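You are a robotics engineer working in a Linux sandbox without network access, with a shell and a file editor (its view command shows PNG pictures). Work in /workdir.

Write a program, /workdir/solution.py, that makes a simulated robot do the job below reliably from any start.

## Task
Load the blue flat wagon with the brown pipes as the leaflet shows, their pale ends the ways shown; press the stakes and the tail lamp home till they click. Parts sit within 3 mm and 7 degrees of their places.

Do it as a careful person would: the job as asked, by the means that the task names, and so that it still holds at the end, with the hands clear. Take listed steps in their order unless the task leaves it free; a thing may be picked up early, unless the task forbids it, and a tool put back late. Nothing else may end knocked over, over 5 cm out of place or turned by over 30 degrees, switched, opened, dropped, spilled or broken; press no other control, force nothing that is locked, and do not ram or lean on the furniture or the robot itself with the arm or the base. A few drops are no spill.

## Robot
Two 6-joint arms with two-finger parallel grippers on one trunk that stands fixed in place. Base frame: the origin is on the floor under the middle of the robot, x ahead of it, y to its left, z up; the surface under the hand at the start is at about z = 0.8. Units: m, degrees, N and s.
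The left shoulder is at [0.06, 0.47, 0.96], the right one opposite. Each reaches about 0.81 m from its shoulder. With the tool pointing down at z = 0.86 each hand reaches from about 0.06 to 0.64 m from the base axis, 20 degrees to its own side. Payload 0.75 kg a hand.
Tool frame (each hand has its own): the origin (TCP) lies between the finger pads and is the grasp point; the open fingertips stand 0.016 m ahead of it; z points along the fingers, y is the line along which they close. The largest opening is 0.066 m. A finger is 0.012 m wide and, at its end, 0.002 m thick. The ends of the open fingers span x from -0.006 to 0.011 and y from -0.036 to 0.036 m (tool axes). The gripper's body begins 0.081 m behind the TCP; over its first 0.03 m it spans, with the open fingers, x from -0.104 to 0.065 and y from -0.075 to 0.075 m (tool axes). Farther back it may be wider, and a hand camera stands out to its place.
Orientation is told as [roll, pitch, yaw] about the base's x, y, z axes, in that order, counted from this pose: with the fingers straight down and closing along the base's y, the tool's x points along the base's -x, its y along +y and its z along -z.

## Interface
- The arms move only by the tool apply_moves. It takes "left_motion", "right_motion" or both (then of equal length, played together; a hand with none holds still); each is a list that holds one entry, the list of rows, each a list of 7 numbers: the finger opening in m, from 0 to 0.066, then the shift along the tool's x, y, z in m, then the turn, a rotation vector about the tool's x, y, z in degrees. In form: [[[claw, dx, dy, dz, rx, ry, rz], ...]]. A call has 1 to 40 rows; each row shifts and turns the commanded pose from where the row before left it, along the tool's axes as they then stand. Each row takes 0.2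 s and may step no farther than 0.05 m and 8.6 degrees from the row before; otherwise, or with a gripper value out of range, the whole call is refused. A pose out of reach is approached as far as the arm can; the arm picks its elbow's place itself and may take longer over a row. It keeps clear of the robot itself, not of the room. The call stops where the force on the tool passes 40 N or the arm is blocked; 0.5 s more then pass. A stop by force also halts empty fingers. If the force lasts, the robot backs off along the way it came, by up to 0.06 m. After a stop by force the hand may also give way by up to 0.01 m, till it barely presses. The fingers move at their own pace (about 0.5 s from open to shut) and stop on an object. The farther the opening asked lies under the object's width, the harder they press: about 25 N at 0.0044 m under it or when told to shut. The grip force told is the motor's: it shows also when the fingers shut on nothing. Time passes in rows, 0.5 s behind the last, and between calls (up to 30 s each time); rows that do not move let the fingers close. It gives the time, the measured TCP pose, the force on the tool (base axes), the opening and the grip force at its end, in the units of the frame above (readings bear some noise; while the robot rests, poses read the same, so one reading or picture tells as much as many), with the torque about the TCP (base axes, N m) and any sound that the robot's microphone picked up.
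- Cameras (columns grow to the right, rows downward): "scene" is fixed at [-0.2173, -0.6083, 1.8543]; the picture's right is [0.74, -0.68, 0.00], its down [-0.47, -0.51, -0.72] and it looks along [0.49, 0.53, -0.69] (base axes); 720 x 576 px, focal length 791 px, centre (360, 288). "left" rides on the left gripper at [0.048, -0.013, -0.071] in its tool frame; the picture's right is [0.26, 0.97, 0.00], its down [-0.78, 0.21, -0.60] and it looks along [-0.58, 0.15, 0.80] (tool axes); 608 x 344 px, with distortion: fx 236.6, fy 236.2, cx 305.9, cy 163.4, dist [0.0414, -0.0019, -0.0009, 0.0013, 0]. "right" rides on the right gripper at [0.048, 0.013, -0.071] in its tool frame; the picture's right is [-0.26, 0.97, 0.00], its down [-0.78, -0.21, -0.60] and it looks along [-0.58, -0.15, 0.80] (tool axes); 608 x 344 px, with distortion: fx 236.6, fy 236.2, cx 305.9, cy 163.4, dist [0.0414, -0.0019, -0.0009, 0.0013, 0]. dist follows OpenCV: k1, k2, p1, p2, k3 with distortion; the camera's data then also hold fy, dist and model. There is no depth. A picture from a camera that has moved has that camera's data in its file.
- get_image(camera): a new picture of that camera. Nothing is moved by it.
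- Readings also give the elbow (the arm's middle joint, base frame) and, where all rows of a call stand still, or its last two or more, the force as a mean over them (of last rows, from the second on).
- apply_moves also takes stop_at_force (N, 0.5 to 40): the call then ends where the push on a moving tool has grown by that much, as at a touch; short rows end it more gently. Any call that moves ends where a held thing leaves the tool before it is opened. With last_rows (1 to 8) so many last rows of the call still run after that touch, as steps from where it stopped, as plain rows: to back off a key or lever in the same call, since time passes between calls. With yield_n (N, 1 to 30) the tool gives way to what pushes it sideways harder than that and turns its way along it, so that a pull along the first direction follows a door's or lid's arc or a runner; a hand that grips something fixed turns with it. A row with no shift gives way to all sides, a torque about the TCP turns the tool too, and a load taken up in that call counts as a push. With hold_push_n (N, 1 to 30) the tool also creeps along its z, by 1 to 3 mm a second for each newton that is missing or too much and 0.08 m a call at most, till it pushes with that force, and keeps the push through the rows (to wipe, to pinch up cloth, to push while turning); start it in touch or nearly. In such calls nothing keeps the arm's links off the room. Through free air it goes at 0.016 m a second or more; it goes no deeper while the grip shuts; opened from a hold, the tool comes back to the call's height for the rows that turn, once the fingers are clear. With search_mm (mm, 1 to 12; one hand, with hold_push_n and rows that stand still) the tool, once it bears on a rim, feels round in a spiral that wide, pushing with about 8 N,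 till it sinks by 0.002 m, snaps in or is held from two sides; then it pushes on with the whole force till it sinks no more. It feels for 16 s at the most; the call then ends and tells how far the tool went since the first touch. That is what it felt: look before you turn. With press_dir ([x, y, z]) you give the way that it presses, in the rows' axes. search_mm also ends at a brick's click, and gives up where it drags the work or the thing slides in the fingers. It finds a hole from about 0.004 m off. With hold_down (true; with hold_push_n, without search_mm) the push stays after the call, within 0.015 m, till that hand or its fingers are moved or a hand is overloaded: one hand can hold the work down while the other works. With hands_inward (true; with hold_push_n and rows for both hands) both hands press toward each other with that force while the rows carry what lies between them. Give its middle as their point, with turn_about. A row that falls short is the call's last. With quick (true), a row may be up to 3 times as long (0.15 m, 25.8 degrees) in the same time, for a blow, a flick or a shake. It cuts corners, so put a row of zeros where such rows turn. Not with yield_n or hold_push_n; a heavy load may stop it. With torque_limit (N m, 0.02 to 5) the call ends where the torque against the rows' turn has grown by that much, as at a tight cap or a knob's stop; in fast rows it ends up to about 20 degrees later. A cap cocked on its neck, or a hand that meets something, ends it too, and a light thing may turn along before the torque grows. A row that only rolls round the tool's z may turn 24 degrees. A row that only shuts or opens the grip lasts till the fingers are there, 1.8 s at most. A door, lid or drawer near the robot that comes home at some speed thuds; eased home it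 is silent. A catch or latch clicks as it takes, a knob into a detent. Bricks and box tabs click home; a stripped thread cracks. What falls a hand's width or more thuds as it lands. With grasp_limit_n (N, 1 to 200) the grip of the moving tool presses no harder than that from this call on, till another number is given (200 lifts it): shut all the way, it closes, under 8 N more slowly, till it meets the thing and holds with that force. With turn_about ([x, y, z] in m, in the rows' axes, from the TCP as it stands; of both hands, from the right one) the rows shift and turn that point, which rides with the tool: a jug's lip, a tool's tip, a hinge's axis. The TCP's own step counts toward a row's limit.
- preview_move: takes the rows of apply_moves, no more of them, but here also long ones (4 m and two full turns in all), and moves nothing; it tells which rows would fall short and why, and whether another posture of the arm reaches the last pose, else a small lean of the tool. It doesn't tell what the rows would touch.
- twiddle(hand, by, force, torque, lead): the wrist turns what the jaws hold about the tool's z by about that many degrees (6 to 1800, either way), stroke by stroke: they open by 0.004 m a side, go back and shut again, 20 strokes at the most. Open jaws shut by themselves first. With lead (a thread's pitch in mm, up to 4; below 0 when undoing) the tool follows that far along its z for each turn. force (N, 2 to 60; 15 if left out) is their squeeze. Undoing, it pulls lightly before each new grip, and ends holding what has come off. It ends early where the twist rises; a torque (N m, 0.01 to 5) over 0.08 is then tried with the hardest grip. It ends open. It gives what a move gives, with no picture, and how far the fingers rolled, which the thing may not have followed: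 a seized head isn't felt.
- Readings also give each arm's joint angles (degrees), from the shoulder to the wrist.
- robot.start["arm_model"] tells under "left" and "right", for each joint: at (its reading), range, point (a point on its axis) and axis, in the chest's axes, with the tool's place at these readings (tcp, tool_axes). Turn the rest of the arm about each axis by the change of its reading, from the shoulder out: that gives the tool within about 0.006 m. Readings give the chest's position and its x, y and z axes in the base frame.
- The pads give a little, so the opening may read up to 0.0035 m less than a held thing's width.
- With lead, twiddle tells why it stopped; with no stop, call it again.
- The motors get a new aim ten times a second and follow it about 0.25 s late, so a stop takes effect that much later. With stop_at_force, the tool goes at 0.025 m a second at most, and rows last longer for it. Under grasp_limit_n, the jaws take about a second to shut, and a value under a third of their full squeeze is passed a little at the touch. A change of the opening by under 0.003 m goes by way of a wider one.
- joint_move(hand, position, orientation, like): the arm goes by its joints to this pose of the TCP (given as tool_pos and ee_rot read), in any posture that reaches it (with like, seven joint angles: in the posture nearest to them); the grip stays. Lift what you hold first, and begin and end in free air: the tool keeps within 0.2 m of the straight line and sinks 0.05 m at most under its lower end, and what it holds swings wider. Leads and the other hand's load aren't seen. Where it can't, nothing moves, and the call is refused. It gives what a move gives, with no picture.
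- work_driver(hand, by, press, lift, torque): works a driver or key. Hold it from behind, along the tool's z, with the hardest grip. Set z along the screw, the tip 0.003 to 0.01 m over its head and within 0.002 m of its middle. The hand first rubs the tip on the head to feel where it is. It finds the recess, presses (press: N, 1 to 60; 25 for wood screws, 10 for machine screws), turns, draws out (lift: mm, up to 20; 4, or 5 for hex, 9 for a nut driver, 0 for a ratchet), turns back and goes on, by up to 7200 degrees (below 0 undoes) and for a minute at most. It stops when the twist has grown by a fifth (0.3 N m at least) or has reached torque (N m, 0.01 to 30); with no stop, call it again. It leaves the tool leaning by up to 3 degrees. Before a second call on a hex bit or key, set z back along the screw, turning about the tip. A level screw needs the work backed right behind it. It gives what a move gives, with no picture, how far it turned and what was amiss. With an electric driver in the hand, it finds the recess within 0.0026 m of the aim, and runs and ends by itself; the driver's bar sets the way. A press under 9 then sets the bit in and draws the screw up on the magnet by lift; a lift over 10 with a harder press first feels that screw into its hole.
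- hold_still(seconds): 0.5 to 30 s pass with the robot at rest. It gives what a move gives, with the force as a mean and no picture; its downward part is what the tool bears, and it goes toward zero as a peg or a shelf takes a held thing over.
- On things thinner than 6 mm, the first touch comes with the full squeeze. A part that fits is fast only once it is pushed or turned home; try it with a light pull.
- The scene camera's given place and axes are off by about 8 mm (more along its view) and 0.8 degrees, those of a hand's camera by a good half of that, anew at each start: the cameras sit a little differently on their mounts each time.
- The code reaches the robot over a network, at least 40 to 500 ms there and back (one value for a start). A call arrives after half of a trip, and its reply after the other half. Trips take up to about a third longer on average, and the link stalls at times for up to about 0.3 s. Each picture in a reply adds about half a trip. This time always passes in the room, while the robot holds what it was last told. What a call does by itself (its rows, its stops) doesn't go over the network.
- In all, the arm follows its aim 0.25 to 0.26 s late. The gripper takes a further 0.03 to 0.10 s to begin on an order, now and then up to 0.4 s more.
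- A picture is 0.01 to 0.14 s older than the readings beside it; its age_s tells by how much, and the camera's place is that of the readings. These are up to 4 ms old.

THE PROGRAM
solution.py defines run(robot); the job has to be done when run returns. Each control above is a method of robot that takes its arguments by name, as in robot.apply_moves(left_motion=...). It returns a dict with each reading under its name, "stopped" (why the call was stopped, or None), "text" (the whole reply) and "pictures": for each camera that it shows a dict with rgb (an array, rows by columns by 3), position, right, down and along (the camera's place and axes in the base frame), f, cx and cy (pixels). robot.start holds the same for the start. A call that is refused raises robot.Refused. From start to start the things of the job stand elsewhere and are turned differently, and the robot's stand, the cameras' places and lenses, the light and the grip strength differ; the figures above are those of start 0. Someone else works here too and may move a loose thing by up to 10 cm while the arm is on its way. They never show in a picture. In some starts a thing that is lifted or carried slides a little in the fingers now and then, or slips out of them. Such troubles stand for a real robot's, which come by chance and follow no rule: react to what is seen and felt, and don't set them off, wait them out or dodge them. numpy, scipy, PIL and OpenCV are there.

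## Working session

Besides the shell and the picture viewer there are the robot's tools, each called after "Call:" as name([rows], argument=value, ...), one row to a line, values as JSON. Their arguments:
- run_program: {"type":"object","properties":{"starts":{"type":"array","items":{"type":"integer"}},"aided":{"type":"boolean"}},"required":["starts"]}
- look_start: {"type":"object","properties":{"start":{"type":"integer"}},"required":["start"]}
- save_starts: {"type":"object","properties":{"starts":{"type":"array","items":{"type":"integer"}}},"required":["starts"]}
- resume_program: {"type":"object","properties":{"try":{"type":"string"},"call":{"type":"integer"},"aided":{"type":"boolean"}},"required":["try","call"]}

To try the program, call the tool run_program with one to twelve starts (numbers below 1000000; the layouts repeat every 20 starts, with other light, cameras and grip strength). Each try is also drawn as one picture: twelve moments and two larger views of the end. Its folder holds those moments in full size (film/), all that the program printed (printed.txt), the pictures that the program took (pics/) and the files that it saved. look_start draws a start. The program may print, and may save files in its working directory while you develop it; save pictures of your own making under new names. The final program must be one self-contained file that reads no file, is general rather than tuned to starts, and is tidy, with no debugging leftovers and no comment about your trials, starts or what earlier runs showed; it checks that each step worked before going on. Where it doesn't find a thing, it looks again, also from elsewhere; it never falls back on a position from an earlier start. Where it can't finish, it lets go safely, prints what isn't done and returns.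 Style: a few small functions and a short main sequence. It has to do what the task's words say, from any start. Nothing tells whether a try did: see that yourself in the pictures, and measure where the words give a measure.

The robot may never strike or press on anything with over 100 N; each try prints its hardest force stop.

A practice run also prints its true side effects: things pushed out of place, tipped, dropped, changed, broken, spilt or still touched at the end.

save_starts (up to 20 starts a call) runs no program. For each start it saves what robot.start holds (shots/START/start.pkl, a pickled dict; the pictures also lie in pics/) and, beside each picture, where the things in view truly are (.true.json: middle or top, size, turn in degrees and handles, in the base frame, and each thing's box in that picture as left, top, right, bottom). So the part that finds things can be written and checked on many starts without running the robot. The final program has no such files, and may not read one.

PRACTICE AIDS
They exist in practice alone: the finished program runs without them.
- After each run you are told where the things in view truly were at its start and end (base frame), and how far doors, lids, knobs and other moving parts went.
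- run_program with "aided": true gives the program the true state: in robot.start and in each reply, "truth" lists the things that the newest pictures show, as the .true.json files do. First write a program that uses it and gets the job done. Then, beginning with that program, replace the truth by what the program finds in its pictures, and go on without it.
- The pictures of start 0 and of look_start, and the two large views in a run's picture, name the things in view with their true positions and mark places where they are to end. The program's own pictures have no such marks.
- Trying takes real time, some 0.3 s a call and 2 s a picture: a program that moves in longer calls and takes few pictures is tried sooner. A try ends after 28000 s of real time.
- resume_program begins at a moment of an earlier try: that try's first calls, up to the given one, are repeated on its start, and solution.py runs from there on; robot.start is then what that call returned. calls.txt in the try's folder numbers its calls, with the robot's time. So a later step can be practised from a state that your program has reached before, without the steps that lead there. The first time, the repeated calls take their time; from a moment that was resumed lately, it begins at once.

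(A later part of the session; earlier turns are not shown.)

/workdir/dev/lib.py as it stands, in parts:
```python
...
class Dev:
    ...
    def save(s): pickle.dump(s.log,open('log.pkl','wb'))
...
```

Call:
run_program(starts=[272,273,274,275,276,277,278,279,280,286,288,293])

```text
start 272: the program ran to its end; ended at 1386 s after 543 calls; force stops 0; side effects: none; picture: runs/048_start272/film.png
truly, at the start (base frame, m): brown pipe middle [0.33, -0.13, 0.83], turned -90.0 degrees; brown pipe middle [0.377, -0.13, 0.83], turned -90.0 degrees; wooden saddle middle [0.577, -0.005, 0.82], turned -123.0 degrees; wooden saddle middle [0.364, 0.08, 0.82], turned -90.0 degrees; brown pipe middle [0.424, -0.13, 0.83], turned -90.0 degrees; brown pipe middle [0.471, -0.13, 0.83], turned -90.0 degrees; wooden saddle middle [0.364, 0.032, 0.82], turned -90.0 degrees; wooden saddle middle [0.393, 0.114, 0.82], turned -97.0 degrees; brown pipe middle [0.518, -0.13, 0.83], turned -90.0 degrees; brown pipe middle [0.565, -0.13, 0.83], turned -90.0 degrees; yellow stake middle [0.35, 0.325, 0.854], turned -90.0 degrees; yellow stake middle [0.35, 0.279, 0.854], turned -90.0 degrees; yellow stake middle [0.35, 0.233, 0.854], turned -90.0 degrees; yellow stake middle [0.35, 0.187, 0.854], turned -90.0 degrees; red tail lamp middle [0.352, 0.414, 0.826], turned -116.0 degrees; blue flat wagon middle [0.492, 0.096, 0.855], turned -90.0 degrees
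truly, at the end (base frame, m): brown pipe middle [0.51, 0.094, 0.882], turned -90.0 degrees; brown pipe middle [0.473, 0.094, 0.881], turned -90.0 degrees; wooden saddle middle [0.491, 0.137, 0.898], turned -90.0 degrees; wooden saddle middle [0.492, 0.137, 0.925], turned -90.0 degrees; brown pipe middle [0.51, 0.096, 0.908], turned 90.0 degrees; brown pipe middle [0.51, 0.096, 0.935], turned -90.0 degrees; wooden saddle middle [0.491, 0.053, 0.925], turned -90.0 degrees; wooden saddle middle [0.491, 0.053, 0.898], turned -90.0 degrees; brown pipe middle [0.473, 0.094, 0.935], turned -90.0 degrees; brown pipe middle [0.473, 0.096, 0.908], turned 90.0 degrees; yellow stake middle [0.453, 0.053, 0.906], turned -114.0 degrees; yellow stake middle [0.529, 0.137, 0.906], turned -114.0 degrees; yellow stake middle [0.453, 0.137, 0.906], turned -90.0 degrees; yellow stake middle [0.529, 0.053, 0.906], turned -114.0 degrees; red tail lamp middle [0.491, -0.004, 0.879], turned -145.0 degrees; leaflet middle [0.493, 0.446, 0.947], turned -90.0 degrees
truly, parts that move: blue flat wagon first wheelset turns from 0 (shut) to 360 (open) degrees: -0 at the start, -0 to 0.9 on the way, 0.9 at the end; signal arm turns from 0 (shut) to 45 (open) degrees: -0 at the start, -0 to -0 on the way, -0 at the end; blue flat wagon second wheelset turns from 0 (shut) to 360 (open) degrees: 0 at the start, -1.8 to 3.3 on the way, -0.5 at the end; signal lever turns from 0 (shut) to 45 (open) degrees: -0 at the start, -0 to -0 on the way, -0 at the end
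Setback: the right arm was stopped (stopped in row 17 (right hand): the held thing left the tool; the commanded pose is now the measured one).
Setback: the place is out of reach.
The wagon is loaded.

start 273: the program ran to its end; ended at 1168 s after 494 calls; force stops 0; side effects: none; picture: runs/048_start273/film.png
truly, at the start (base frame, m): brown pipe middle [0.38, -0.13, 0.83], turned -90.0 degrees; brown pipe middle [0.427, -0.13, 0.83], turned -90.0 degrees; wooden saddle middle [0.453, 0.143, 0.82], turned 67.0 degrees; wooden saddle middle [0.414, 0.08, 0.82], turned -90.0 degrees; brown pipe middle [0.474, -0.13, 0.83], turned -90.0 degrees; brown pipe middle [0.521, -0.13, 0.83], turned -90.0 degrees; wooden saddle middle [0.39, 0.017, 0.82], turned 99.0 degrees; wooden saddle middle [0.414, -0.016, 0.82], turned -90.0 degrees; brown pipe middle [0.635, 0.044, 0.825], turned 74.0 degrees; brown pipe middle [0.629, -0.153, 0.825], turned -35.0 degrees; yellow stake middle [0.4, 0.325, 0.854], turned -90.0 degrees; yellow stake middle [0.4, 0.279, 0.854], turned -90.0 degrees; yellow stake middle [0.4, 0.233, 0.854], turned -90.0 degrees; yellow stake middle [0.4, 0.187, 0.854], turned -90.0 degrees; red tail lamp middle [0.409, 0.423, 0.826], turned -15.0 degrees; blue flat wagon middle [0.542, 0.096, 0.855], turned -90.0 degrees
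truly, at the end (base frame, m): brown pipe middle [0.523, 0.093, 0.881], turned -90.0 degrees; wooden saddle middle [0.542, 0.052, 0.925], turned 90.0 degrees; brown pipe middle [0.523, 0.094, 0.908], turned 90.0 degrees; brown pipe middle [0.561, 0.094, 0.935], turned -90.0 degrees; wooden saddle middle [0.542, 0.053, 0.898], turned 90.0 degrees; brown pipe middle [0.523, 0.093, 0.935], turned -90.0 degrees; yellow stake middle [0.58, 0.136, 0.906], turned -96.0 degrees; yellow stake middle [0.504, 0.052, 0.906], turned -114.0 degrees; yellow stake middle [0.58, 0.052, 0.906], turned -114.0 degrees; red tail lamp middle [0.542, -0.005, 0.879], turned -28.0 degrees; leaflet middle [0.543, 0.446, 0.947], turned -90.0 degrees; pipe loading board middle [0.497, 0.22, 0.831], turned -90.0 degrees
truly, parts that move: signal arm turns from 0 (shut) to 45 (open) degrees: -0 at the start, -0 to -0 on the way, -0 at the end; blue flat wagon second wheelset turns from 0 (shut) to 360 (open) degrees: 0 at the start, -1.9 to 3.3 on the way, 3.3 at the end; blue flat wagon first wheelset turns from 0 (shut) to 360 (open) degrees: 0 at the start, 0 to 0 on the way, 0 at the end; signal lever turns from 0 (shut) to 45 (open) degrees: -0 at the start, -0 to -0 on the way, -0 at the end
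Setback: the fingers did not get the saddle.
The wagon is loaded.

start 274: the program ran to its end; ended at 2022 s after 728 calls; force stops 1, the hardest at 40 N; side effects: none; picture: runs/048_start274/film.png
truly, at the start (base frame, m): brown pipe middle [0.28, -0.08, 0.83], turned -90.0 degrees; brown pipe middle [0.327, -0.08, 0.83], turned -90.0 degrees; wooden saddle middle [0.314, 0.178, 0.82], turned -90.0 degrees; wooden saddle middle [0.314, 0.13, 0.82], turned -90.0 degrees; brown pipe middle [0.374, -0.08, 0.83], turned -90.0 degrees; brown pipe middle [0.421, -0.08, 0.83], turned -90.0 degrees; wooden saddle middle [0.314, 0.082, 0.82], turned -90.0 degrees; wooden saddle middle [0.515, 0.053, 0.82], turned 28.0 degrees; brown pipe middle [0.468, -0.08, 0.83], turned -90.0 degrees; brown pipe middle [0.515, -0.08, 0.83], turned -90.0 degrees; yellow stake middle [0.3, 0.375, 0.854], turned -90.0 degrees; yellow stake middle [0.3, 0.329, 0.854], turned -90.0 degrees; yellow stake middle [0.3, 0.283, 0.854], turned -90.0 degrees; yellow stake middle [0.3, 0.237, 0.854], turned -90.0 degrees; red tail lamp middle [0.31, 0.514, 0.826], turned -108.0 degrees; blue flat wagon middle [0.442, 0.146, 0.855], turned -90.0 degrees
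truly, at the end (base frame, m): brown pipe middle [0.465, 0.145, 0.883], turned -94.0 degrees; brown pipe middle [0.428, 0.147, 0.878], turned -94.0 degrees; wooden saddle middle [0.447, 0.189, 0.897], turned -94.0 degrees; wooden saddle middle [0.44, 0.105, 0.897], turned -94.0 degrees; brown pipe middle [0.46, 0.144, 0.91], turned 86.0 degrees; brown pipe middle [0.423, 0.143, 0.905], turned 86.0 degrees; wooden saddle middle [0.433, 0.064, 0.87], turned 86.0 degrees; wooden saddle middle [0.571, 0.118, 0.806], turned -172.0 degrees; brown pipe middle [0.468, -0.08, 0.83], turned -90.0 degrees; brown pipe middle [0.515, -0.08, 0.83], turned -90.0 degrees; yellow stake middle [0.402, 0.108, 0.899], turned -118.0 degrees; yellow stake middle [0.409, 0.192, 0.899], turned -95.0 degrees; yellow stake middle [0.477, 0.102, 0.91], turned -106.0 degrees; yellow stake middle [0.484, 0.186, 0.91], turned -93.0 degrees; red tail lamp middle [0.31, 0.514, 0.826], turned -108.0 degrees; leaflet middle [0.443, 0.496, 0.947], turned -90.0 degrees
truly, parts that move: blue flat wagon first wheelset turns from 0 (shut) to 360 (open) degrees: -0 at the start, -0 to -0 on the way, -0 at the end; signal arm turns from 0 (shut) to 45 (open) degrees: -0 at the start, -0 to -0 on the way, -0 at the end; signal lever turns from 0 (shut) to 45 (open) degrees: -0 at the start, -0 to -0 on the way, -0 at the end; blue flat wagon second wheelset turns from 0 (shut) to 360 (open) degrees: 0 at the start, -0.7 to 0.9 on the way, 0.9 at the end; green locomotive coupling loop turns from 0 (shut) to 50 (open) degrees: -0 at the start, -0 to -0 on the way, -0 at the end; green locomotive second wheelset turns from 0 (shut) to 360 (open) degrees: -0 at the start, -0 to -0 on the way, -0 at the end
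Setback: the fingers did not get the saddle.
Setback: the left arm was stopped (stopped in row 11 (left hand): the held thing left the tool; the commanded pose is now the measured one).
Setback: the left arm was stopped (stopped in row 12 (left hand): the held thing left the tool; the commanded pose is now the measured one).
Setback: the fingers did not get the saddle.
Setback: the fingers did not get the saddle.
Setback: the fingers did not get the saddle.
Setback: the fingers did not get the saddle.
Setback: the fingers did not get the saddle.
Setback: the fingers did not get the saddle.
Setback: the fingers did not get the saddle.
Setback: the left arm was stopped (stopped in row 11 (left hand): the force on the tool passed its limit at 40 N (the readings are from after the stop); the commanded pose is now the measured one).
Setback: the fingers did not get the saddle.
Setback: the fingers did not get the saddle.
Setback: the fingers did not get the saddle.
Setback: the fingers did not get the saddle.
Setback: the fingers did not get the saddle.
Setback: the fingers did not get the saddle.
Setback: the fingers did not get the saddle.
Not finished: no saddle can be brought to its place. Still to go on the wagon: saddle, pipe, pipe, lamp.

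start 275: the program ran to its end; ended at 1108 s after 502 calls; force stops 0; side effects: none; picture: runs/048_start275/film.png
truly, at the start (base frame, m): brown pipe middle [0.38, -0.08, 0.83], turned -90.0 degrees; brown pipe middle [0.427, -0.08, 0.83], turned -90.0 degrees; wooden saddle middle [0.414, 0.178, 0.82], turned -90.0 degrees; wooden saddle middle [0.414, 0.13, 0.82], turned -90.0 degrees; brown pipe middle [0.474, -0.08, 0.83], turned -90.0 degrees; brown pipe middle [0.521, -0.08, 0.83], turned -90.0 degrees; wooden saddle middle [0.414, 0.082, 0.82], turned -90.0 degrees; wooden saddle middle [0.445, 0.02, 0.82], turned 94.0 degrees; brown pipe middle [0.568, -0.08, 0.83], turned -90.0 degrees; brown pipe middle [0.615, -0.08, 0.83], turned -90.0 degrees; yellow stake middle [0.4, 0.375, 0.854], turned -90.0 degrees; yellow stake middle [0.4, 0.329, 0.854], turned -90.0 degrees; yellow stake middle [0.4, 0.283, 0.854], turned -90.0 degrees; yellow stake middle [0.4, 0.237, 0.854], turned -90.0 degrees; red tail lamp middle [0.393, 0.47, 0.826], turned -32.0 degrees; blue flat wagon middle [0.542, 0.146, 0.855], turned -90.0 degrees
truly, at the end (base frame, m): brown pipe middle [0.561, 0.146, 0.881], turned -90.0 degrees; brown pipe middle [0.524, 0.145, 0.881], turned -90.0 degrees; wooden saddle middle [0.542, 0.186, 0.898], turned -90.0 degrees; wooden saddle middle [0.543, 0.103, 0.925], turned -90.0 degrees; brown pipe middle [0.561, 0.144, 0.908], turned 90.0 degrees; brown pipe middle [0.524, 0.144, 0.908], turned 90.0 degrees; wooden saddle middle [0.543, 0.102, 0.898], turned -90.0 degrees; wooden saddle middle [0.543, 0.186, 0.925], turned 90.0 degrees; brown pipe middle [0.562, 0.145, 0.935], turned -90.0 degrees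; brown pipe middle [0.524, 0.145, 0.935], turned -90.0 degrees; yellow stake middle [0.505, 0.102, 0.906], turned -114.0 degrees; yellow stake middle [0.58, 0.187, 0.906], turned -47.0 degrees; yellow stake middle [0.504, 0.186, 0.906], turned -89.0 degrees; yellow stake middle [0.581, 0.103, 0.906], turned -114.0 degrees; red tail lamp middle [0.543, 0.046, 0.879], turned -103.0 degrees; leaflet middle [0.543, 0.496, 0.947], turned -90.0 degrees
truly, parts that move: blue flat wagon second wheelset turns from 0 (shut) to 360 (open) degrees: 0 at the start, -0.6 to 3.6 on the way, 2.2 at the end; signal arm turns from 0 (shut) to 45 (open) degrees: -0 at the start, -0 to -0 on the way, -0 at the end; blue flat wagon first wheelset turns from 0 (shut) to 360 (open) degrees: 0.9 at the start, 0.9 to 0.9 on the way, 0.9 at the end; signal lever turns from 0 (shut) to 45 (open) degrees: -0 at the start, -0 to -0 on the way, -0 at the end
Setback: the fingers did not get the saddle.
The wagon is loaded.

start 276: the program ran to its end; ended at 1464 s after 625 calls; force stops 0; side effects: none; picture: runs/048_start276/film.png
truly, at the start (base frame, m): brown pipe middle [0.28, -0.13, 0.83], turned -90.0 degrees; brown pipe middle [0.327, -0.13, 0.83], turned -90.0 degrees; wooden saddle middle [0.354, 0.154, 0.82], turned 44.0 degrees; wooden saddle middle [0.281, 0.069, 0.82], turned 80.0 degrees; brown pipe middle [0.374, -0.13, 0.83], turned -90.0 degrees; brown pipe middle [0.421, -0.13, 0.83], turned -90.0 degrees; wooden saddle middle [0.304, 0.022, 0.82], turned -97.0 degrees; brown pipe middle [0.468, -0.13, 0.83], turned -90.0 degrees; brown pipe middle [0.515, -0.13, 0.83], turned -90.0 degrees; yellow stake middle [0.3, 0.325, 0.854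], turned -90.0 degrees; yellow stake middle [0.3, 0.279, 0.854], turned -90.0 degrees; yellow stake middle [0.3, 0.233, 0.854], turned -90.0 degrees; yellow stake middle [0.3, 0.187, 0.854], turned -90.0 degrees; red tail lamp middle [0.282, 0.43, 0.826], turned 48.0 degrees; blue flat wagon first wheelset middle [0.442, 0.161, 0.837], turned to -0.0 degrees (shut 0.0, open 360.0); pipe loading board middle [0.397, 0.22, 0.831], turned -90.0 degrees
truly, at the end (base frame, m): brown pipe middle [0.458, 0.096, 0.881], turned -90.0 degrees; brown pipe middle [0.421, 0.097, 0.881], turned -90.0 degrees; wooden saddle middle [0.44, 0.139, 0.898], turned 90.0 degrees; wooden saddle middle [0.44, 0.14, 0.925], turned 90.0 degrees; brown pipe middle [0.458, 0.098, 0.908], turned 90.0 degrees; brown pipe middle [0.421, 0.098, 0.908], turned 90.0 degrees; wooden saddle middle [0.44, 0.055, 0.898], turned -90.0 degrees; wooden saddle middle [0.439, 0.056, 0.925], turned -90.0 degrees; brown pipe middle [0.421, 0.096, 0.935], turned -90.0 degrees; brown pipe middle [0.458, 0.096, 0.935], turned -90.0 degrees; yellow stake middle [0.402, 0.055, 0.906], turned -102.0 degrees; yellow stake middle [0.478, 0.055, 0.906], turned -103.0 degrees; yellow stake middle [0.478, 0.139, 0.906], turned -102.0 degrees; yellow stake middle [0.402, 0.139, 0.906], turned -90.0 degrees; red tail lamp middle [0.44, -0.002, 0.879], turned 25.0 degrees; leaflet middle [0.441, 0.448, 0.947], turned -90.0 degrees
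truly, parts that move: blue flat wagon first wheelset turns from 0 (shut) to 360 (open) degrees: -0 at the start, -2.3 to 2.2 on the way, -2.3 at the end; blue flat wagon second wheelset turns from 0 (shut) to 360 (open) degrees: 0 at the start, -2.6 to 2.7 on the way, -2 at the end; signal arm turns from 0 (shut) to 45 (open) degrees: -0 at the start, -0 to -0 on the way, -0 at the end; signal lever turns from 0 (shut) to 45 (open) degrees: -0 at the start, -0 to -0 on the way, -0 at the end
Setback: the left arm was stopped (stopped in row 5 (left hand): the held thing left the tool; the commanded pose is now the measured one).
Setback: the saddle could only be drawn aside.
Setback: the fingers did not get the saddle.
The wagon is loaded.

start 277: the program ran to its end; ended at 1004 s after 437 calls; force stops 0; side effects: none; picture: runs/048_start277/film.png
truly, at the start (base frame, m): brown pipe middle [0.33, -0.08, 0.83], turned -90.0 degrees; brown pipe middle [0.377, -0.08, 0.83], turned -90.0 degrees; wooden saddle middle [0.406, 0.213, 0.82], turned -15.0 degrees; wooden saddle middle [0.364, 0.13, 0.82], turned -90.0 degrees; brown pipe middle [0.424, -0.08, 0.83], turned -90.0 degrees; brown pipe middle [0.471, -0.08, 0.83], turned -90.0 degrees; wooden saddle middle [0.334, 0.084, 0.82], turned 73.0 degrees; wooden saddle middle [0.364, 0.034, 0.82], turned -90.0 degrees; brown pipe middle [0.518, -0.08, 0.83], turned -90.0 degrees; brown pipe middle [0.565, -0.08, 0.83], turned -90.0 degrees; yellow stake middle [0.35, 0.375, 0.854], turned -90.0 degrees; yellow stake middle [0.35, 0.329, 0.854], turned -90.0 degrees; yellow stake middle [0.35, 0.283, 0.854], turned -90.0 degrees; yellow stake middle [0.35, 0.237, 0.854], turned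 -90.0 degrees; red tail lamp middle [0.352, 0.406, 0.826], turned 98.0 degrees; signal arm middle [0.611, -0.108, 1.0], turned to -0.0 degrees (shut 0.0, open 45.0)
truly, at the end (base frame, m): brown pipe middle [0.51, 0.145, 0.881], turned -90.0 degrees; brown pipe middle [0.473, 0.145, 0.881], turned -90.0 degrees; wooden saddle middle [0.492, 0.187, 0.925], turned 90.0 degrees; wooden saddle middle [0.492, 0.187, 0.898], turned -90.0 degrees; brown pipe middle [0.51, 0.146, 0.908], turned 90.0 degrees; brown pipe middle [0.473, 0.146, 0.908], turned 90.0 degrees; wooden saddle middle [0.492, 0.103, 0.898], turned 90.0 degrees; wooden saddle middle [0.492, 0.103, 0.925], turned -90.0 degrees; brown pipe middle [0.51, 0.146, 0.935], turned -90.0 degrees; brown pipe middle [0.473, 0.145, 0.935], turned -90.0 degrees; yellow stake middle [0.454, 0.103, 0.906], turned -114.0 degrees; yellow stake middle [0.53, 0.187, 0.906], turned -113.0 degrees; yellow stake middle [0.53, 0.103, 0.906], turned -101.0 degrees; yellow stake middle [0.454, 0.188, 0.906], turned -90.0 degrees; red tail lamp middle [0.492, 0.046, 0.879], turned 73.0 degrees; leaflet middle [0.493, 0.496, 0.947], turned -90.0 degrees
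truly, parts that move: signal arm turns from 0 (shut) to 45 (open) degrees: -0 at the start, -0 to -0 on the way, -0 at the end; blue flat wagon first wheelset turns from 0 (shut) to 360 (open) degrees: -0 at the start, -0 to -0 on the way, -0 at the end; signal lever turns from 0 (shut) to 45 (open) degrees: -0 at the start, -0 to -0 on the way, -0 at the end; blue flat wagon second wheelset turns from 0 (shut) to 360 (open) degrees: -0.2 at the start, -0.2 to 3 on the way, 3 at the end
The wagon is loaded.

start 278: the program ran to its end; ended at 1139 s after 504 calls; force stops 0; side effects: none; picture: runs/048_start278/film.png
truly, at the start (base frame, m): brown pipe middle [0.33, -0.13, 0.83], turned -90.0 degrees; brown pipe middle [0.377, -0.13, 0.83], turned -90.0 degrees; wooden saddle middle [0.391, 0.162, 0.82], turned 5.0 degrees; wooden saddle middle [0.364, 0.08, 0.82], turned -90.0 degrees; brown pipe middle [0.424, -0.13, 0.83], turned -90.0 degrees; brown pipe middle [0.471, -0.13, 0.83], turned -90.0 degrees; wooden saddle middle [0.364, 0.032, 0.82], turned -90.0 degrees; wooden saddle middle [0.364, -0.016, 0.82], turned -90.0 degrees; brown pipe middle [0.518, -0.13, 0.83], turned -90.0 degrees; brown pipe middle [0.565, -0.13, 0.83], turned -90.0 degrees; yellow stake middle [0.35, 0.325, 0.854], turned -90.0 degrees; yellow stake middle [0.35, 0.279, 0.854], turned -90.0 degrees; yellow stake middle [0.35, 0.233, 0.854], turned -90.0 degrees; yellow stake middle [0.35, 0.187, 0.854], turned -90.0 degrees; red tail lamp middle [0.367, 0.475, 0.826], turned -134.0 degrees; pipe loading board middle [0.447, 0.22, 0.831], turned -90.0 degrees
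truly, at the end (base frame, m): brown pipe middle [0.511, 0.096, 0.881], turned -90.0 degrees; brown pipe middle [0.474, 0.095, 0.881], turned -90.0 degrees; wooden saddle middle [0.492, 0.138, 0.925], turned 90.0 degrees; wooden saddle middle [0.493, 0.053, 0.898], turned -90.0 degrees; brown pipe middle [0.511, 0.095, 0.908], turned 90.0 degrees; brown pipe middle [0.474, 0.096, 0.908], turned 90.0 degrees; wooden saddle middle [0.492, 0.054, 0.925], turned -90.0 degrees; wooden saddle middle [0.492, 0.138, 0.898], turned -90.0 degrees; brown pipe middle [0.474, 0.095, 0.935], turned -90.0 degrees; brown pipe middle [0.511, 0.095, 0.935], turned -90.0 degrees; yellow stake middle [0.455, 0.053, 0.906], turned -102.0 degrees; yellow stake middle [0.454, 0.137, 0.906], turned -89.0 degrees; yellow stake middle [0.531, 0.054, 0.906], turned -114.0 degrees; red tail lamp middle [0.493, -0.004, 0.879], turned 128.0 degrees; leaflet middle [0.493, 0.446, 0.947], turned -90.0 degrees; pipe loading board middle [0.447, 0.22, 0.831], turned -90.0 degrees
truly, parts that move: signal arm turns from 0 (shut) to 45 (open) degrees: -0 at the start, -0 to -0 on the way, -0 at the end; signal lever turns from 0 (shut) to 45 (open) degrees: -0 at the start, -0 to -0 on the way, -0 at the end; blue flat wagon second wheelset turns from 0 (shut) to 360 (open) degrees: -2.3 at the start, -2.4 to 1.7 on the way, -2.4 at the end
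Setback: the fingers did not get the pipe.
The wagon is loaded.

start 279: the program ran to its end; ended at 1225 s after 497 calls; force stops 0; side effects: none; picture: runs/048_start279/film.png
truly, at the start (base frame, m): brown pipe middle [0.28, -0.08, 0.83], turned -90.0 degrees; brown pipe middle [0.327, -0.08, 0.83], turned -90.0 degrees; wooden saddle middle [0.314, 0.178, 0.82], turned -90.0 degrees; wooden saddle middle [0.314, 0.13, 0.82], turned -90.0 degrees; brown pipe middle [0.374, -0.107, 0.83], turned -90.0 degrees; brown pipe middle [0.421, -0.08, 0.83], turned -90.0 degrees; wooden saddle middle [0.514, 0.076, 0.82], turned 9.0 degrees; wooden saddle middle [0.29, 0.083, 0.82], turned -80.0 degrees; brown pipe middle [0.468, -0.08, 0.83], turned -90.0 degrees; brown pipe middle [0.515, -0.08, 0.83], turned -90.0 degrees; yellow stake middle [0.3, 0.375, 0.854], turned -90.0 degrees; yellow stake middle [0.3, 0.329, 0.854], turned -90.0 degrees; yellow stake middle [0.3, 0.283, 0.854], turned -90.0 degrees; yellow stake middle [0.3, 0.237, 0.854], turned -90.0 degrees; red tail lamp middle [0.324, 0.465, 0.826], turned -145.0 degrees; blue flat wagon second wheelset middle [0.442, 0.079, 0.837], turned to 0.0 degrees (shut 0.0, open 360.0)
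truly, at the end (base frame, m): brown pipe middle [0.461, 0.146, 0.882], turned -90.0 degrees; brown pipe middle [0.424, 0.146, 0.881], turned -90.0 degrees; wooden saddle middle [0.443, 0.186, 0.925], turned -90.0 degrees; wooden saddle middle [0.442, 0.187, 0.898], turned 90.0 degrees; brown pipe middle [0.461, 0.144, 0.908], turned 90.0 degrees; brown pipe middle [0.424, 0.146, 0.908], turned 90.0 degrees; wooden saddle middle [0.443, 0.103, 0.898], turned -90.0 degrees; wooden saddle middle [0.442, 0.103, 0.925], turned -90.0 degrees; brown pipe middle [0.461, 0.146, 0.935], turned -90.0 degrees; brown pipe middle [0.424, 0.146, 0.935], turned -90.0 degrees; yellow stake middle [0.48, 0.103, 0.906], turned -114.0 degrees; yellow stake middle [0.48, 0.187, 0.906], turned -115.0 degrees; yellow stake middle [0.404, 0.187, 0.906], turned -77.0 degrees; yellow stake middle [0.404, 0.103, 0.906], turned -78.0 degrees; red tail lamp middle [0.442, 0.046, 0.879], turned -169.0 degrees; leaflet middle [0.443, 0.496, 0.947], turned -90.0 degrees
truly, parts that move: blue flat wagon second wheelset turns from 0 (shut) to 360 (open) degrees: 0 at the start, -1.9 to 3.2 on the way, 0.8 at the end; blue flat wagon first wheelset turns from 0 (shut) to 360 (open) degrees: 0 at the start, 0 to 0 on the way, 0 at the end; signal arm turns from 0 (shut) to 45 (open) degrees: -0 at the start, -0 to -0 on the way, -0 at the end; signal lever turns from 0 (shut) to 45 (open) degrees: -0 at the start, -0 to -0 on the way, -0 at the end
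Setback: the fingers did not get the saddle.
The wagon is loaded.

start 280: the program ran to its end; ended at 1655 s after 617 calls; force stops 0; side effects: none; picture: runs/048_start280/film.png
truly, at the start (base frame, m): brown pipe middle [0.33, -0.13, 0.83], turned -90.0 degrees; brown pipe middle [0.377, -0.13, 0.83], turned -90.0 degrees; wooden saddle middle [0.568, 0.113, 0.82], turned 28.0 degrees; wooden saddle middle [0.349, 0.04, 0.82], turned -85.0 degrees; brown pipe middle [0.424, -0.13, 0.83], turned -90.0 degrees; brown pipe middle [0.471, -0.13, 0.83], turned -90.0 degrees; wooden saddle middle [0.544, 0.012, 0.82], turned 2.0 degrees; wooden saddle middle [0.396, -0.017, 0.82], turned 89.0 degrees; brown pipe middle [0.518, -0.13, 0.83], turned -90.0 degrees; brown pipe middle [0.565, -0.13, 0.83], turned -90.0 degrees; yellow stake middle [0.35, 0.325, 0.854], turned -90.0 degrees; yellow stake middle [0.35, 0.279, 0.854], turned -90.0 degrees; yellow stake middle [0.35, 0.233, 0.854], turned -90.0 degrees; yellow stake middle [0.35, 0.187, 0.854], turned -90.0 degrees; red tail lamp middle [0.361, 0.438, 0.826], turned 168.0 degrees; blue flat wagon middle [0.492, 0.096, 0.855], turned -90.0 degrees
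truly, at the end (base frame, m): brown pipe middle [0.511, 0.095, 0.908], turned 90.0 degrees; brown pipe middle [0.474, 0.095, 0.908], turned 90.0 degrees; wooden saddle middle [0.493, 0.053, 0.925], turned -90.0 degrees; wooden saddle middle [0.493, 0.136, 0.898], turned -90.0 degrees; brown pipe middle [0.511, 0.094, 0.935], turned -90.0 degrees; brown pipe middle [0.474, 0.095, 0.935], turned -90.0 degrees; wooden saddle middle [0.492, 0.137, 0.925], turned 90.0 degrees; wooden saddle middle [0.493, 0.053, 0.898], turned 90.0 degrees; brown pipe middle [0.511, 0.094, 0.881], turned -90.0 degrees; brown pipe middle [0.474, 0.094, 0.881], turned -90.0 degrees; yellow stake middle [0.455, 0.053, 0.906], turned -114.0 degrees; yellow stake middle [0.531, 0.137, 0.906], turned -114.0 degrees; yellow stake middle [0.455, 0.137, 0.906], turned -90.0 degrees; yellow stake middle [0.531, 0.053, 0.906], turned -102.0 degrees; red tail lamp middle [0.493, -0.004, 0.879], turned 167.0 degrees; leaflet middle [0.493, 0.446, 0.947], turned -90.0 degrees
truly, parts that move: blue flat wagon second wheelset turns from 0 (shut) to 360 (open) degrees: 0 at the start, -0.1 to 2.5 on the way, -0.1 at the end; blue flat wagon first wheelset turns from 0 (shut) to 360 (open) degrees: -0 at the start, -0 to -0 on the way, -0 at the end; signal arm turns from 0 (shut) to 45 (open) degrees: -0 at the start, -0 to -0 on the way, -0 at the end; green locomotive second wheelset turns from 0 (shut) to 360 (open) degrees: -0 at the start, -0 to -0 on the way, -0 at the end; signal lever turns from 0 (shut) to 45 (open) degrees: -0 at the start, -0 to -0 on the way, -0 at the end
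Setback: the left arm was stopped (stopped in row 7 (left hand): the held thing left the tool; the commanded pose is now the measured one).
Setback: the saddle could only be drawn aside.
Setback: the left arm was stopped (stopped in row 12 (left hand): the held thing left the tool; the commanded pose is now the measured one).
The wagon is loaded.

start 286: the program ran to its end; ended at 1026 s after 423 calls; force stops 0; side effects: none; picture: runs/048_start286/film.png
truly, at the start (base frame, m): brown pipe middle [0.33, -0.13, 0.83], turned -90.0 degrees; brown pipe middle [0.377, -0.13, 0.83], turned -90.0 degrees; wooden saddle middle [0.366, 0.115, 0.82], turned 81.0 degrees; wooden saddle middle [0.364, 0.08, 0.82], turned -90.0 degrees; brown pipe middle [0.424, -0.13, 0.83], turned -90.0 degrees; brown pipe middle [0.471, -0.13, 0.83], turned -90.0 degrees; wooden saddle middle [0.565, 0.018, 0.82], turned 36.0 degrees; wooden saddle middle [0.349, 0.018, 0.82], turned -100.0 degrees; brown pipe middle [0.518, -0.13, 0.83], turned -90.0 degrees; brown pipe middle [0.565, -0.13, 0.83], turned -90.0 degrees; yellow stake middle [0.35, 0.325, 0.854], turned -90.0 degrees; yellow stake middle [0.35, 0.279, 0.854], turned -90.0 degrees; yellow stake middle [0.35, 0.233, 0.854], turned -90.0 degrees; yellow stake middle [0.35, 0.187, 0.854], turned -90.0 degrees; red tail lamp middle [0.35, 0.38, 0.826], turned -90.0 degrees; blue flat wagon second wheelset middle [0.492, 0.029, 0.837], turned to 0.0 degrees (shut 0.0, open 360.0)
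truly, at the end (base frame, m): brown pipe middle [0.511, 0.096, 0.882], turned -90.0 degrees; brown pipe middle [0.474, 0.095, 0.882], turned -90.0 degrees; wooden saddle middle [0.493, 0.137, 0.898], turned 90.0 degrees; wooden saddle middle [0.492, 0.053, 0.925], turned -90.0 degrees; brown pipe middle [0.511, 0.095, 0.908], turned 90.0 degrees; brown pipe middle [0.474, 0.094, 0.908], turned 90.0 degrees; wooden saddle middle [0.492, 0.138, 0.925], turned -90.0 degrees; wooden saddle middle [0.493, 0.053, 0.898], turned -90.0 degrees; brown pipe middle [0.474, 0.095, 0.935], turned -90.0 degrees; brown pipe middle [0.511, 0.096, 0.935], turned -90.0 degrees; yellow stake middle [0.454, 0.053, 0.906], turned -114.0 degrees; yellow stake middle [0.53, 0.053, 0.906], turned -78.0 degrees; yellow stake middle [0.454, 0.137, 0.906], turned -78.0 degrees; red tail lamp middle [0.492, -0.004, 0.879], turned -102.0 degrees; leaflet middle [0.493, 0.446, 0.947], turned -90.0 degrees; pipe loading board middle [0.447, 0.22, 0.831], turned -90.0 degrees
truly, parts that move: blue flat wagon second wheelset turns from 0 (shut) to 360 (open) degrees: 0 at the start, -2.4 to 2.1 on the way, -2.3 at the end; blue flat wagon first wheelset turns from 0 (shut) to 360 (open) degrees: -0 at the start, -3 to -0 on the way, -3 at the end; signal arm turns from 0 (shut) to 45 (open) degrees: -0 at the start, -0 to -0 on the way, -0 at the end; signal lever turns from 0 (shut) to 45 (open) degrees: -0 at the start, -0 to -0 on the way, -0 at the end
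The wagon is loaded.

start 288: the program ran to its end; ended at 1203 s after 507 calls; force stops 0; side effects: none; picture: runs/048_start288/film.png
truly, at the start (base frame, m): brown pipe middle [0.38, -0.03, 0.83], turned -90.0 degrees; brown pipe middle [0.427, -0.03, 0.83], turned -90.0 degrees; wooden saddle middle [0.479, 0.26, 0.82], turned -160.0 degrees; wooden saddle middle [0.628, 0.191, 0.82], turned -149.0 degrees; brown pipe middle [0.474, -0.03, 0.83], turned -90.0 degrees; brown pipe middle [0.521, -0.03, 0.83], turned -90.0 degrees; wooden saddle middle [0.398, 0.214, 0.82], turned -46.0 degrees; wooden saddle middle [0.388, 0.083, 0.82], turned -108.0 degrees; brown pipe middle [0.568, -0.03, 0.83], turned -90.0 degrees; brown pipe middle [0.615, -0.03, 0.83], turned -90.0 degrees; yellow stake middle [0.4, 0.425, 0.854], turned -90.0 degrees; yellow stake middle [0.4, 0.379, 0.854], turned -90.0 degrees; yellow stake middle [0.4, 0.333, 0.854], turned -90.0 degrees; yellow stake middle [0.4, 0.287, 0.854], turned -90.0 degrees; red tail lamp middle [0.38, 0.518, 0.826], turned 18.0 degrees; blue flat wagon middle [0.542, 0.196, 0.855], turned -90.0 degrees
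truly, at the end (base frame, m): brown pipe middle [0.561, 0.195, 0.881], turned -90.0 degrees; brown pipe middle [0.524, 0.194, 0.881], turned -90.0 degrees; wooden saddle middle [0.542, 0.237, 0.925], turned -90.0 degrees; wooden saddle middle [0.542, 0.237, 0.898], turned -90.0 degrees; brown pipe middle [0.561, 0.196, 0.908], turned 90.0 degrees; brown pipe middle [0.524, 0.196, 0.908], turned 90.0 degrees; wooden saddle middle [0.542, 0.153, 0.925], turned -90.0 degrees; wooden saddle middle [0.542, 0.153, 0.898], turned -90.0 degrees; brown pipe middle [0.561, 0.196, 0.935], turned -90.0 degrees; brown pipe middle [0.524, 0.195, 0.935], turned -90.0 degrees; yellow stake middle [0.504, 0.153, 0.906], turned -127.0 degrees; yellow stake middle [0.58, 0.153, 0.906], turned -114.0 degrees; yellow stake middle [0.504, 0.237, 0.906], turned -89.0 degrees; red tail lamp middle [0.543, 0.096, 0.879], turned -45.0 degrees; leaflet middle [0.543, 0.546, 0.947], turned -90.0 degrees; pipe loading board middle [0.497, 0.32, 0.831], turned -90.0 degrees
truly, parts that move: blue flat wagon first wheelset turns from 0 (shut) to 360 (open) degrees: -0 at the start, -0 to -0 on the way, -0 at the end; blue flat wagon second wheelset turns from 0 (shut) to 360 (open) degrees: 0 at the start, -3.3 to 2.1 on the way, -3 at the end; signal arm turns from 0 (shut) to 45 (open) degrees: -0 at the start, -0 to -0 on the way, -0 at the end; green locomotive second wheelset turns from 0 (shut) to 360 (open) degrees: -0 at the start, -0 to -0 on the way, -0 at the end; signal lever turns from 0 (shut) to 45 (open) degrees: -0 at the start, -0 to -0 on the way, -0 at the end
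The wagon is loaded.

start 293: the program ran to its end; ended at 1204 s after 498 calls; force stops 0; side effects: none; picture: runs/048_start293/film.png
truly, at the start (base frame, m): brown pipe middle [0.38, -0.13, 0.83], turned -90.0 degrees; brown pipe middle [0.427, -0.13, 0.83], turned -90.0 degrees; wooden saddle middle [0.453, 0.143, 0.82], turned 67.0 degrees; wooden saddle middle [0.414, 0.08, 0.82], turned -90.0 degrees; brown pipe middle [0.474, -0.13, 0.83], turned -90.0 degrees; brown pipe middle [0.521, -0.13, 0.83], turned -90.0 degrees; wooden saddle middle [0.39, 0.017, 0.82], turned 99.0 degrees; wooden saddle middle [0.414, -0.016, 0.82], turned -90.0 degrees; brown pipe middle [0.635, 0.044, 0.825], turned 74.0 degrees; brown pipe middle [0.629, -0.153, 0.825], turned -35.0 degrees; yellow stake middle [0.4, 0.325, 0.854], turned -90.0 degrees; yellow stake middle [0.4, 0.279, 0.854], turned -90.0 degrees; yellow stake middle [0.4, 0.233, 0.854], turned -90.0 degrees; yellow stake middle [0.4, 0.187, 0.854], turned -90.0 degrees; red tail lamp middle [0.409, 0.423, 0.826], turned -15.0 degrees; blue flat wagon middle [0.542, 0.096, 0.855], turned -90.0 degrees
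truly, at the end (base frame, m): brown pipe middle [0.56, 0.095, 0.881], turned -90.0 degrees; brown pipe middle [0.523, 0.094, 0.881], turned -90.0 degrees; wooden saddle middle [0.542, 0.137, 0.898], turned 90.0 degrees; wooden saddle middle [0.542, 0.053, 0.898], turned -90.0 degrees; brown pipe middle [0.524, 0.094, 0.908], turned 90.0 degrees; brown pipe middle [0.561, 0.094, 0.935], turned -90.0 degrees; wooden saddle middle [0.542, 0.053, 0.925], turned 90.0 degrees; wooden saddle middle [0.542, 0.136, 0.925], turned -90.0 degrees; brown pipe middle [0.524, 0.094, 0.935], turned -90.0 degrees; brown pipe middle [0.561, 0.095, 0.908], turned 90.0 degrees; yellow stake middle [0.58, 0.137, 0.906], turned -102.0 degrees; yellow stake middle [0.504, 0.137, 0.906], turned -102.0 degrees; yellow stake middle [0.504, 0.053, 0.906], turned -113.0 degrees; yellow stake middle [0.58, 0.053, 0.906], turned -126.0 degrees; red tail lamp middle [0.542, -0.004, 0.879], turned -13.0 degrees; leaflet middle [0.543, 0.446, 0.947], turned -90.0 degrees
truly, parts that move: signal arm turns from 0 (shut) to 45 (open) degrees: -0 at the start, -0 to -0 on the way, -0 at the end; signal lever turns from 0 (shut) to 45 (open) degrees: -0 at the start, -0 to -0 on the way, -0 at the end; blue flat wagon second wheelset turns from 0 (shut) to 360 (open) degrees: 1 at the start, -2.5 to 2.5 on the way, 2.5 at the end
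The wagon is loaded.
```

```bash
cd /workdir; head -5 runs/048_start274/calls.txt; wc -l runs/048_start274/calls.txt; grep -n -iE "stopped|snap|thud|left the" runs/048_start274/calls.txt | cut -c1-200 | head -30; ls runs/048_start274 runs/048_start274/film; ls runs/048_start274/pics | grep png | tr '\n' ' ' | sed 's/.png//g; s/_left/l/g; s/_right/r/g'
```

```text
1 0.8 s joint_move
2 1.7 s joint_move
3 5.6 s apply_moves
4 5.7 s get_image
5 8.5 s apply_moves
728 runs/048_start274/calls.txt
runs/048_start274:
calls.txt
film
film.png
pics
printed.txt
solution.py

runs/048_start274/film:
00_0s.png
01_52s.png
02_106s.png
03_194s.png
04_299s.png
05_446s.png
06_665s.png
07_936s.png
08_1311s.png
09_1536s.png
10_1800s.png
11_2022s.png
000l 000r 000_scene 005l 007l 010l 012l 015l 018l 020l 023l 027l 030l 032l 035l 037l 040l 043l 045l 048r 050r 053r 055r 058r 062r 064r 067r 069r 072r 076l 078l 081l 096l 098l 102r 104r 108l 111l 125l 127l 131r 133r 137l 140l 156l 159l 161l 164r 168l 172l 175l 187l 189l 191l 194r 198l 202l 214l 216l 218l 220l 223l 227l 240l 242l 244l 246l 249l 254l 264l 266l 268l 271l 274l 278l 281l 291l 293l 297l 299l 301l 304l 320l 322l 324l 326l 328l 331l 343l 345l 347l 349l 352l 355l 362l 364l 366l 368l 372l 376l 386l 388l 390l 392l 395l 398l 410l 412l 414l 416l 420l 424l 426l 436l 438l 441l 444l 446l 450l 452l 464l 466l 469l 471l 474l 478l 480l 490l 492l 495l 497l 500l 509l 511l 521l 529l 531l 539l 547l 549l 558l 566l 568l 576l 585l 587l 600l 603l 611l 613l 621l 624l 631l 633l 641l 644l 651l 653l 660l 663l 677l 679l 686l 689l 699l 701l 708l 711l 719l 721l 728l 730l 734l 745l 747l 750l 753r 756l 760l 775l 777l 779l 783r 
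```

View /workdir/runs/048_start274/film.png

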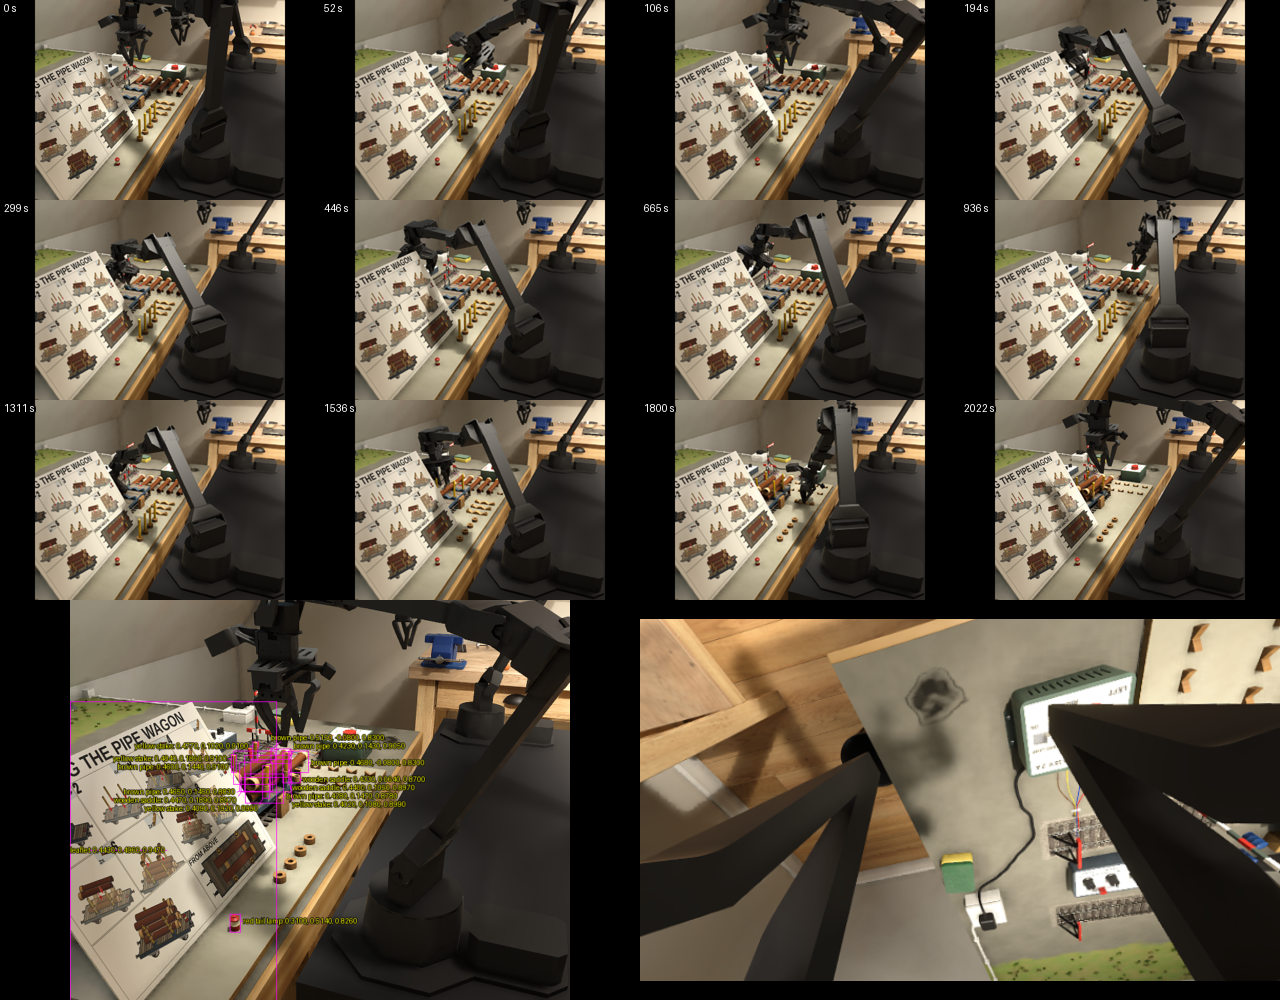

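```bash
cd /workdir; cat > dev/sheet.py <<'E'
import sys,glob
from PIL import Image, ImageDraw
run,cols,scale=sys.argv[1],int(sys.argv[2]),float(sys.argv[3])
w,h=int(608*scale),int(344*scale)
ns=sys.argv[4:]
out=Image.new('RGB',(cols*w,h*((len(ns)+cols-1)//cols)))
for i,n in enumerate(ns):
    f=glob.glob(f'/workdir/runs/{run}/pics/{int(n):03d}_*.png')[0]
    im=Image.open(f).convert('RGB').resize((w,h),Image.LANCZOS); ImageDraw.Draw(im).text((4,h-14),n,fill=(255,255,0)); out.paste(im,((i%cols)*w,(i//cols)*h))
out.save('/tmp/a.png')
E
python dev/sheet.py 048_start274 3 0.8 76 81 96 98 108 111 125 127 137 140 156 159 168 172 175; sed -n 55,175p runs/048_start274/calls.txt | awk '{printf "%s:%s%s ", $1,int($2),($4=="get_image"?"i":($4=="joint_move"?"J":""))}'
```

```text
55:146 56:147i 57:180 58:184 59:184i 60:188 61:189i 62:194 63:194i 64:196 65:201 66:204 67:205 68:206 69:207 70:208 71:208 72:210 73:213 74:221 75:227 76:227i 77:230 78:230i 79:235 80:242 81:242i 82:245 83:245i 84:268 85:273 86:273i 87:277 88:279 89:279i 90:281 91:283 92:285 93:286 94:288 95:291 96:292J 97:293 98:295 99:298 100:303 101:304i 102:306 103:306i 104:311 105:319 106:319i 107:321 108:321i 109:346 110:350 111:350i 112:355 113:357 114:357i 115:359 116:361 117:363 118:364 119:365 120:366 121:368 122:370 123:373 124:374J 125:375 126:376 127:379 128:383 129:383i 130:386 131:386i 132:389 133:389i 134:397 135:404 136:404i 137:421 138:425 139:425i 140:434 141:437 142:439 143:439i 144:446 145:446i 146:448 147:453 148:456 149:456 150:459 151:459 152:461 153:463 154:472 155:479 156:479i 157:482 158:482i 159:485 160:485i 161:489 162:497 163:497i 164:515 165:519 166:519i 167:528 168:530 169:532 170:533i 171:534 172:536 173:539 174:540 175:542 
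```

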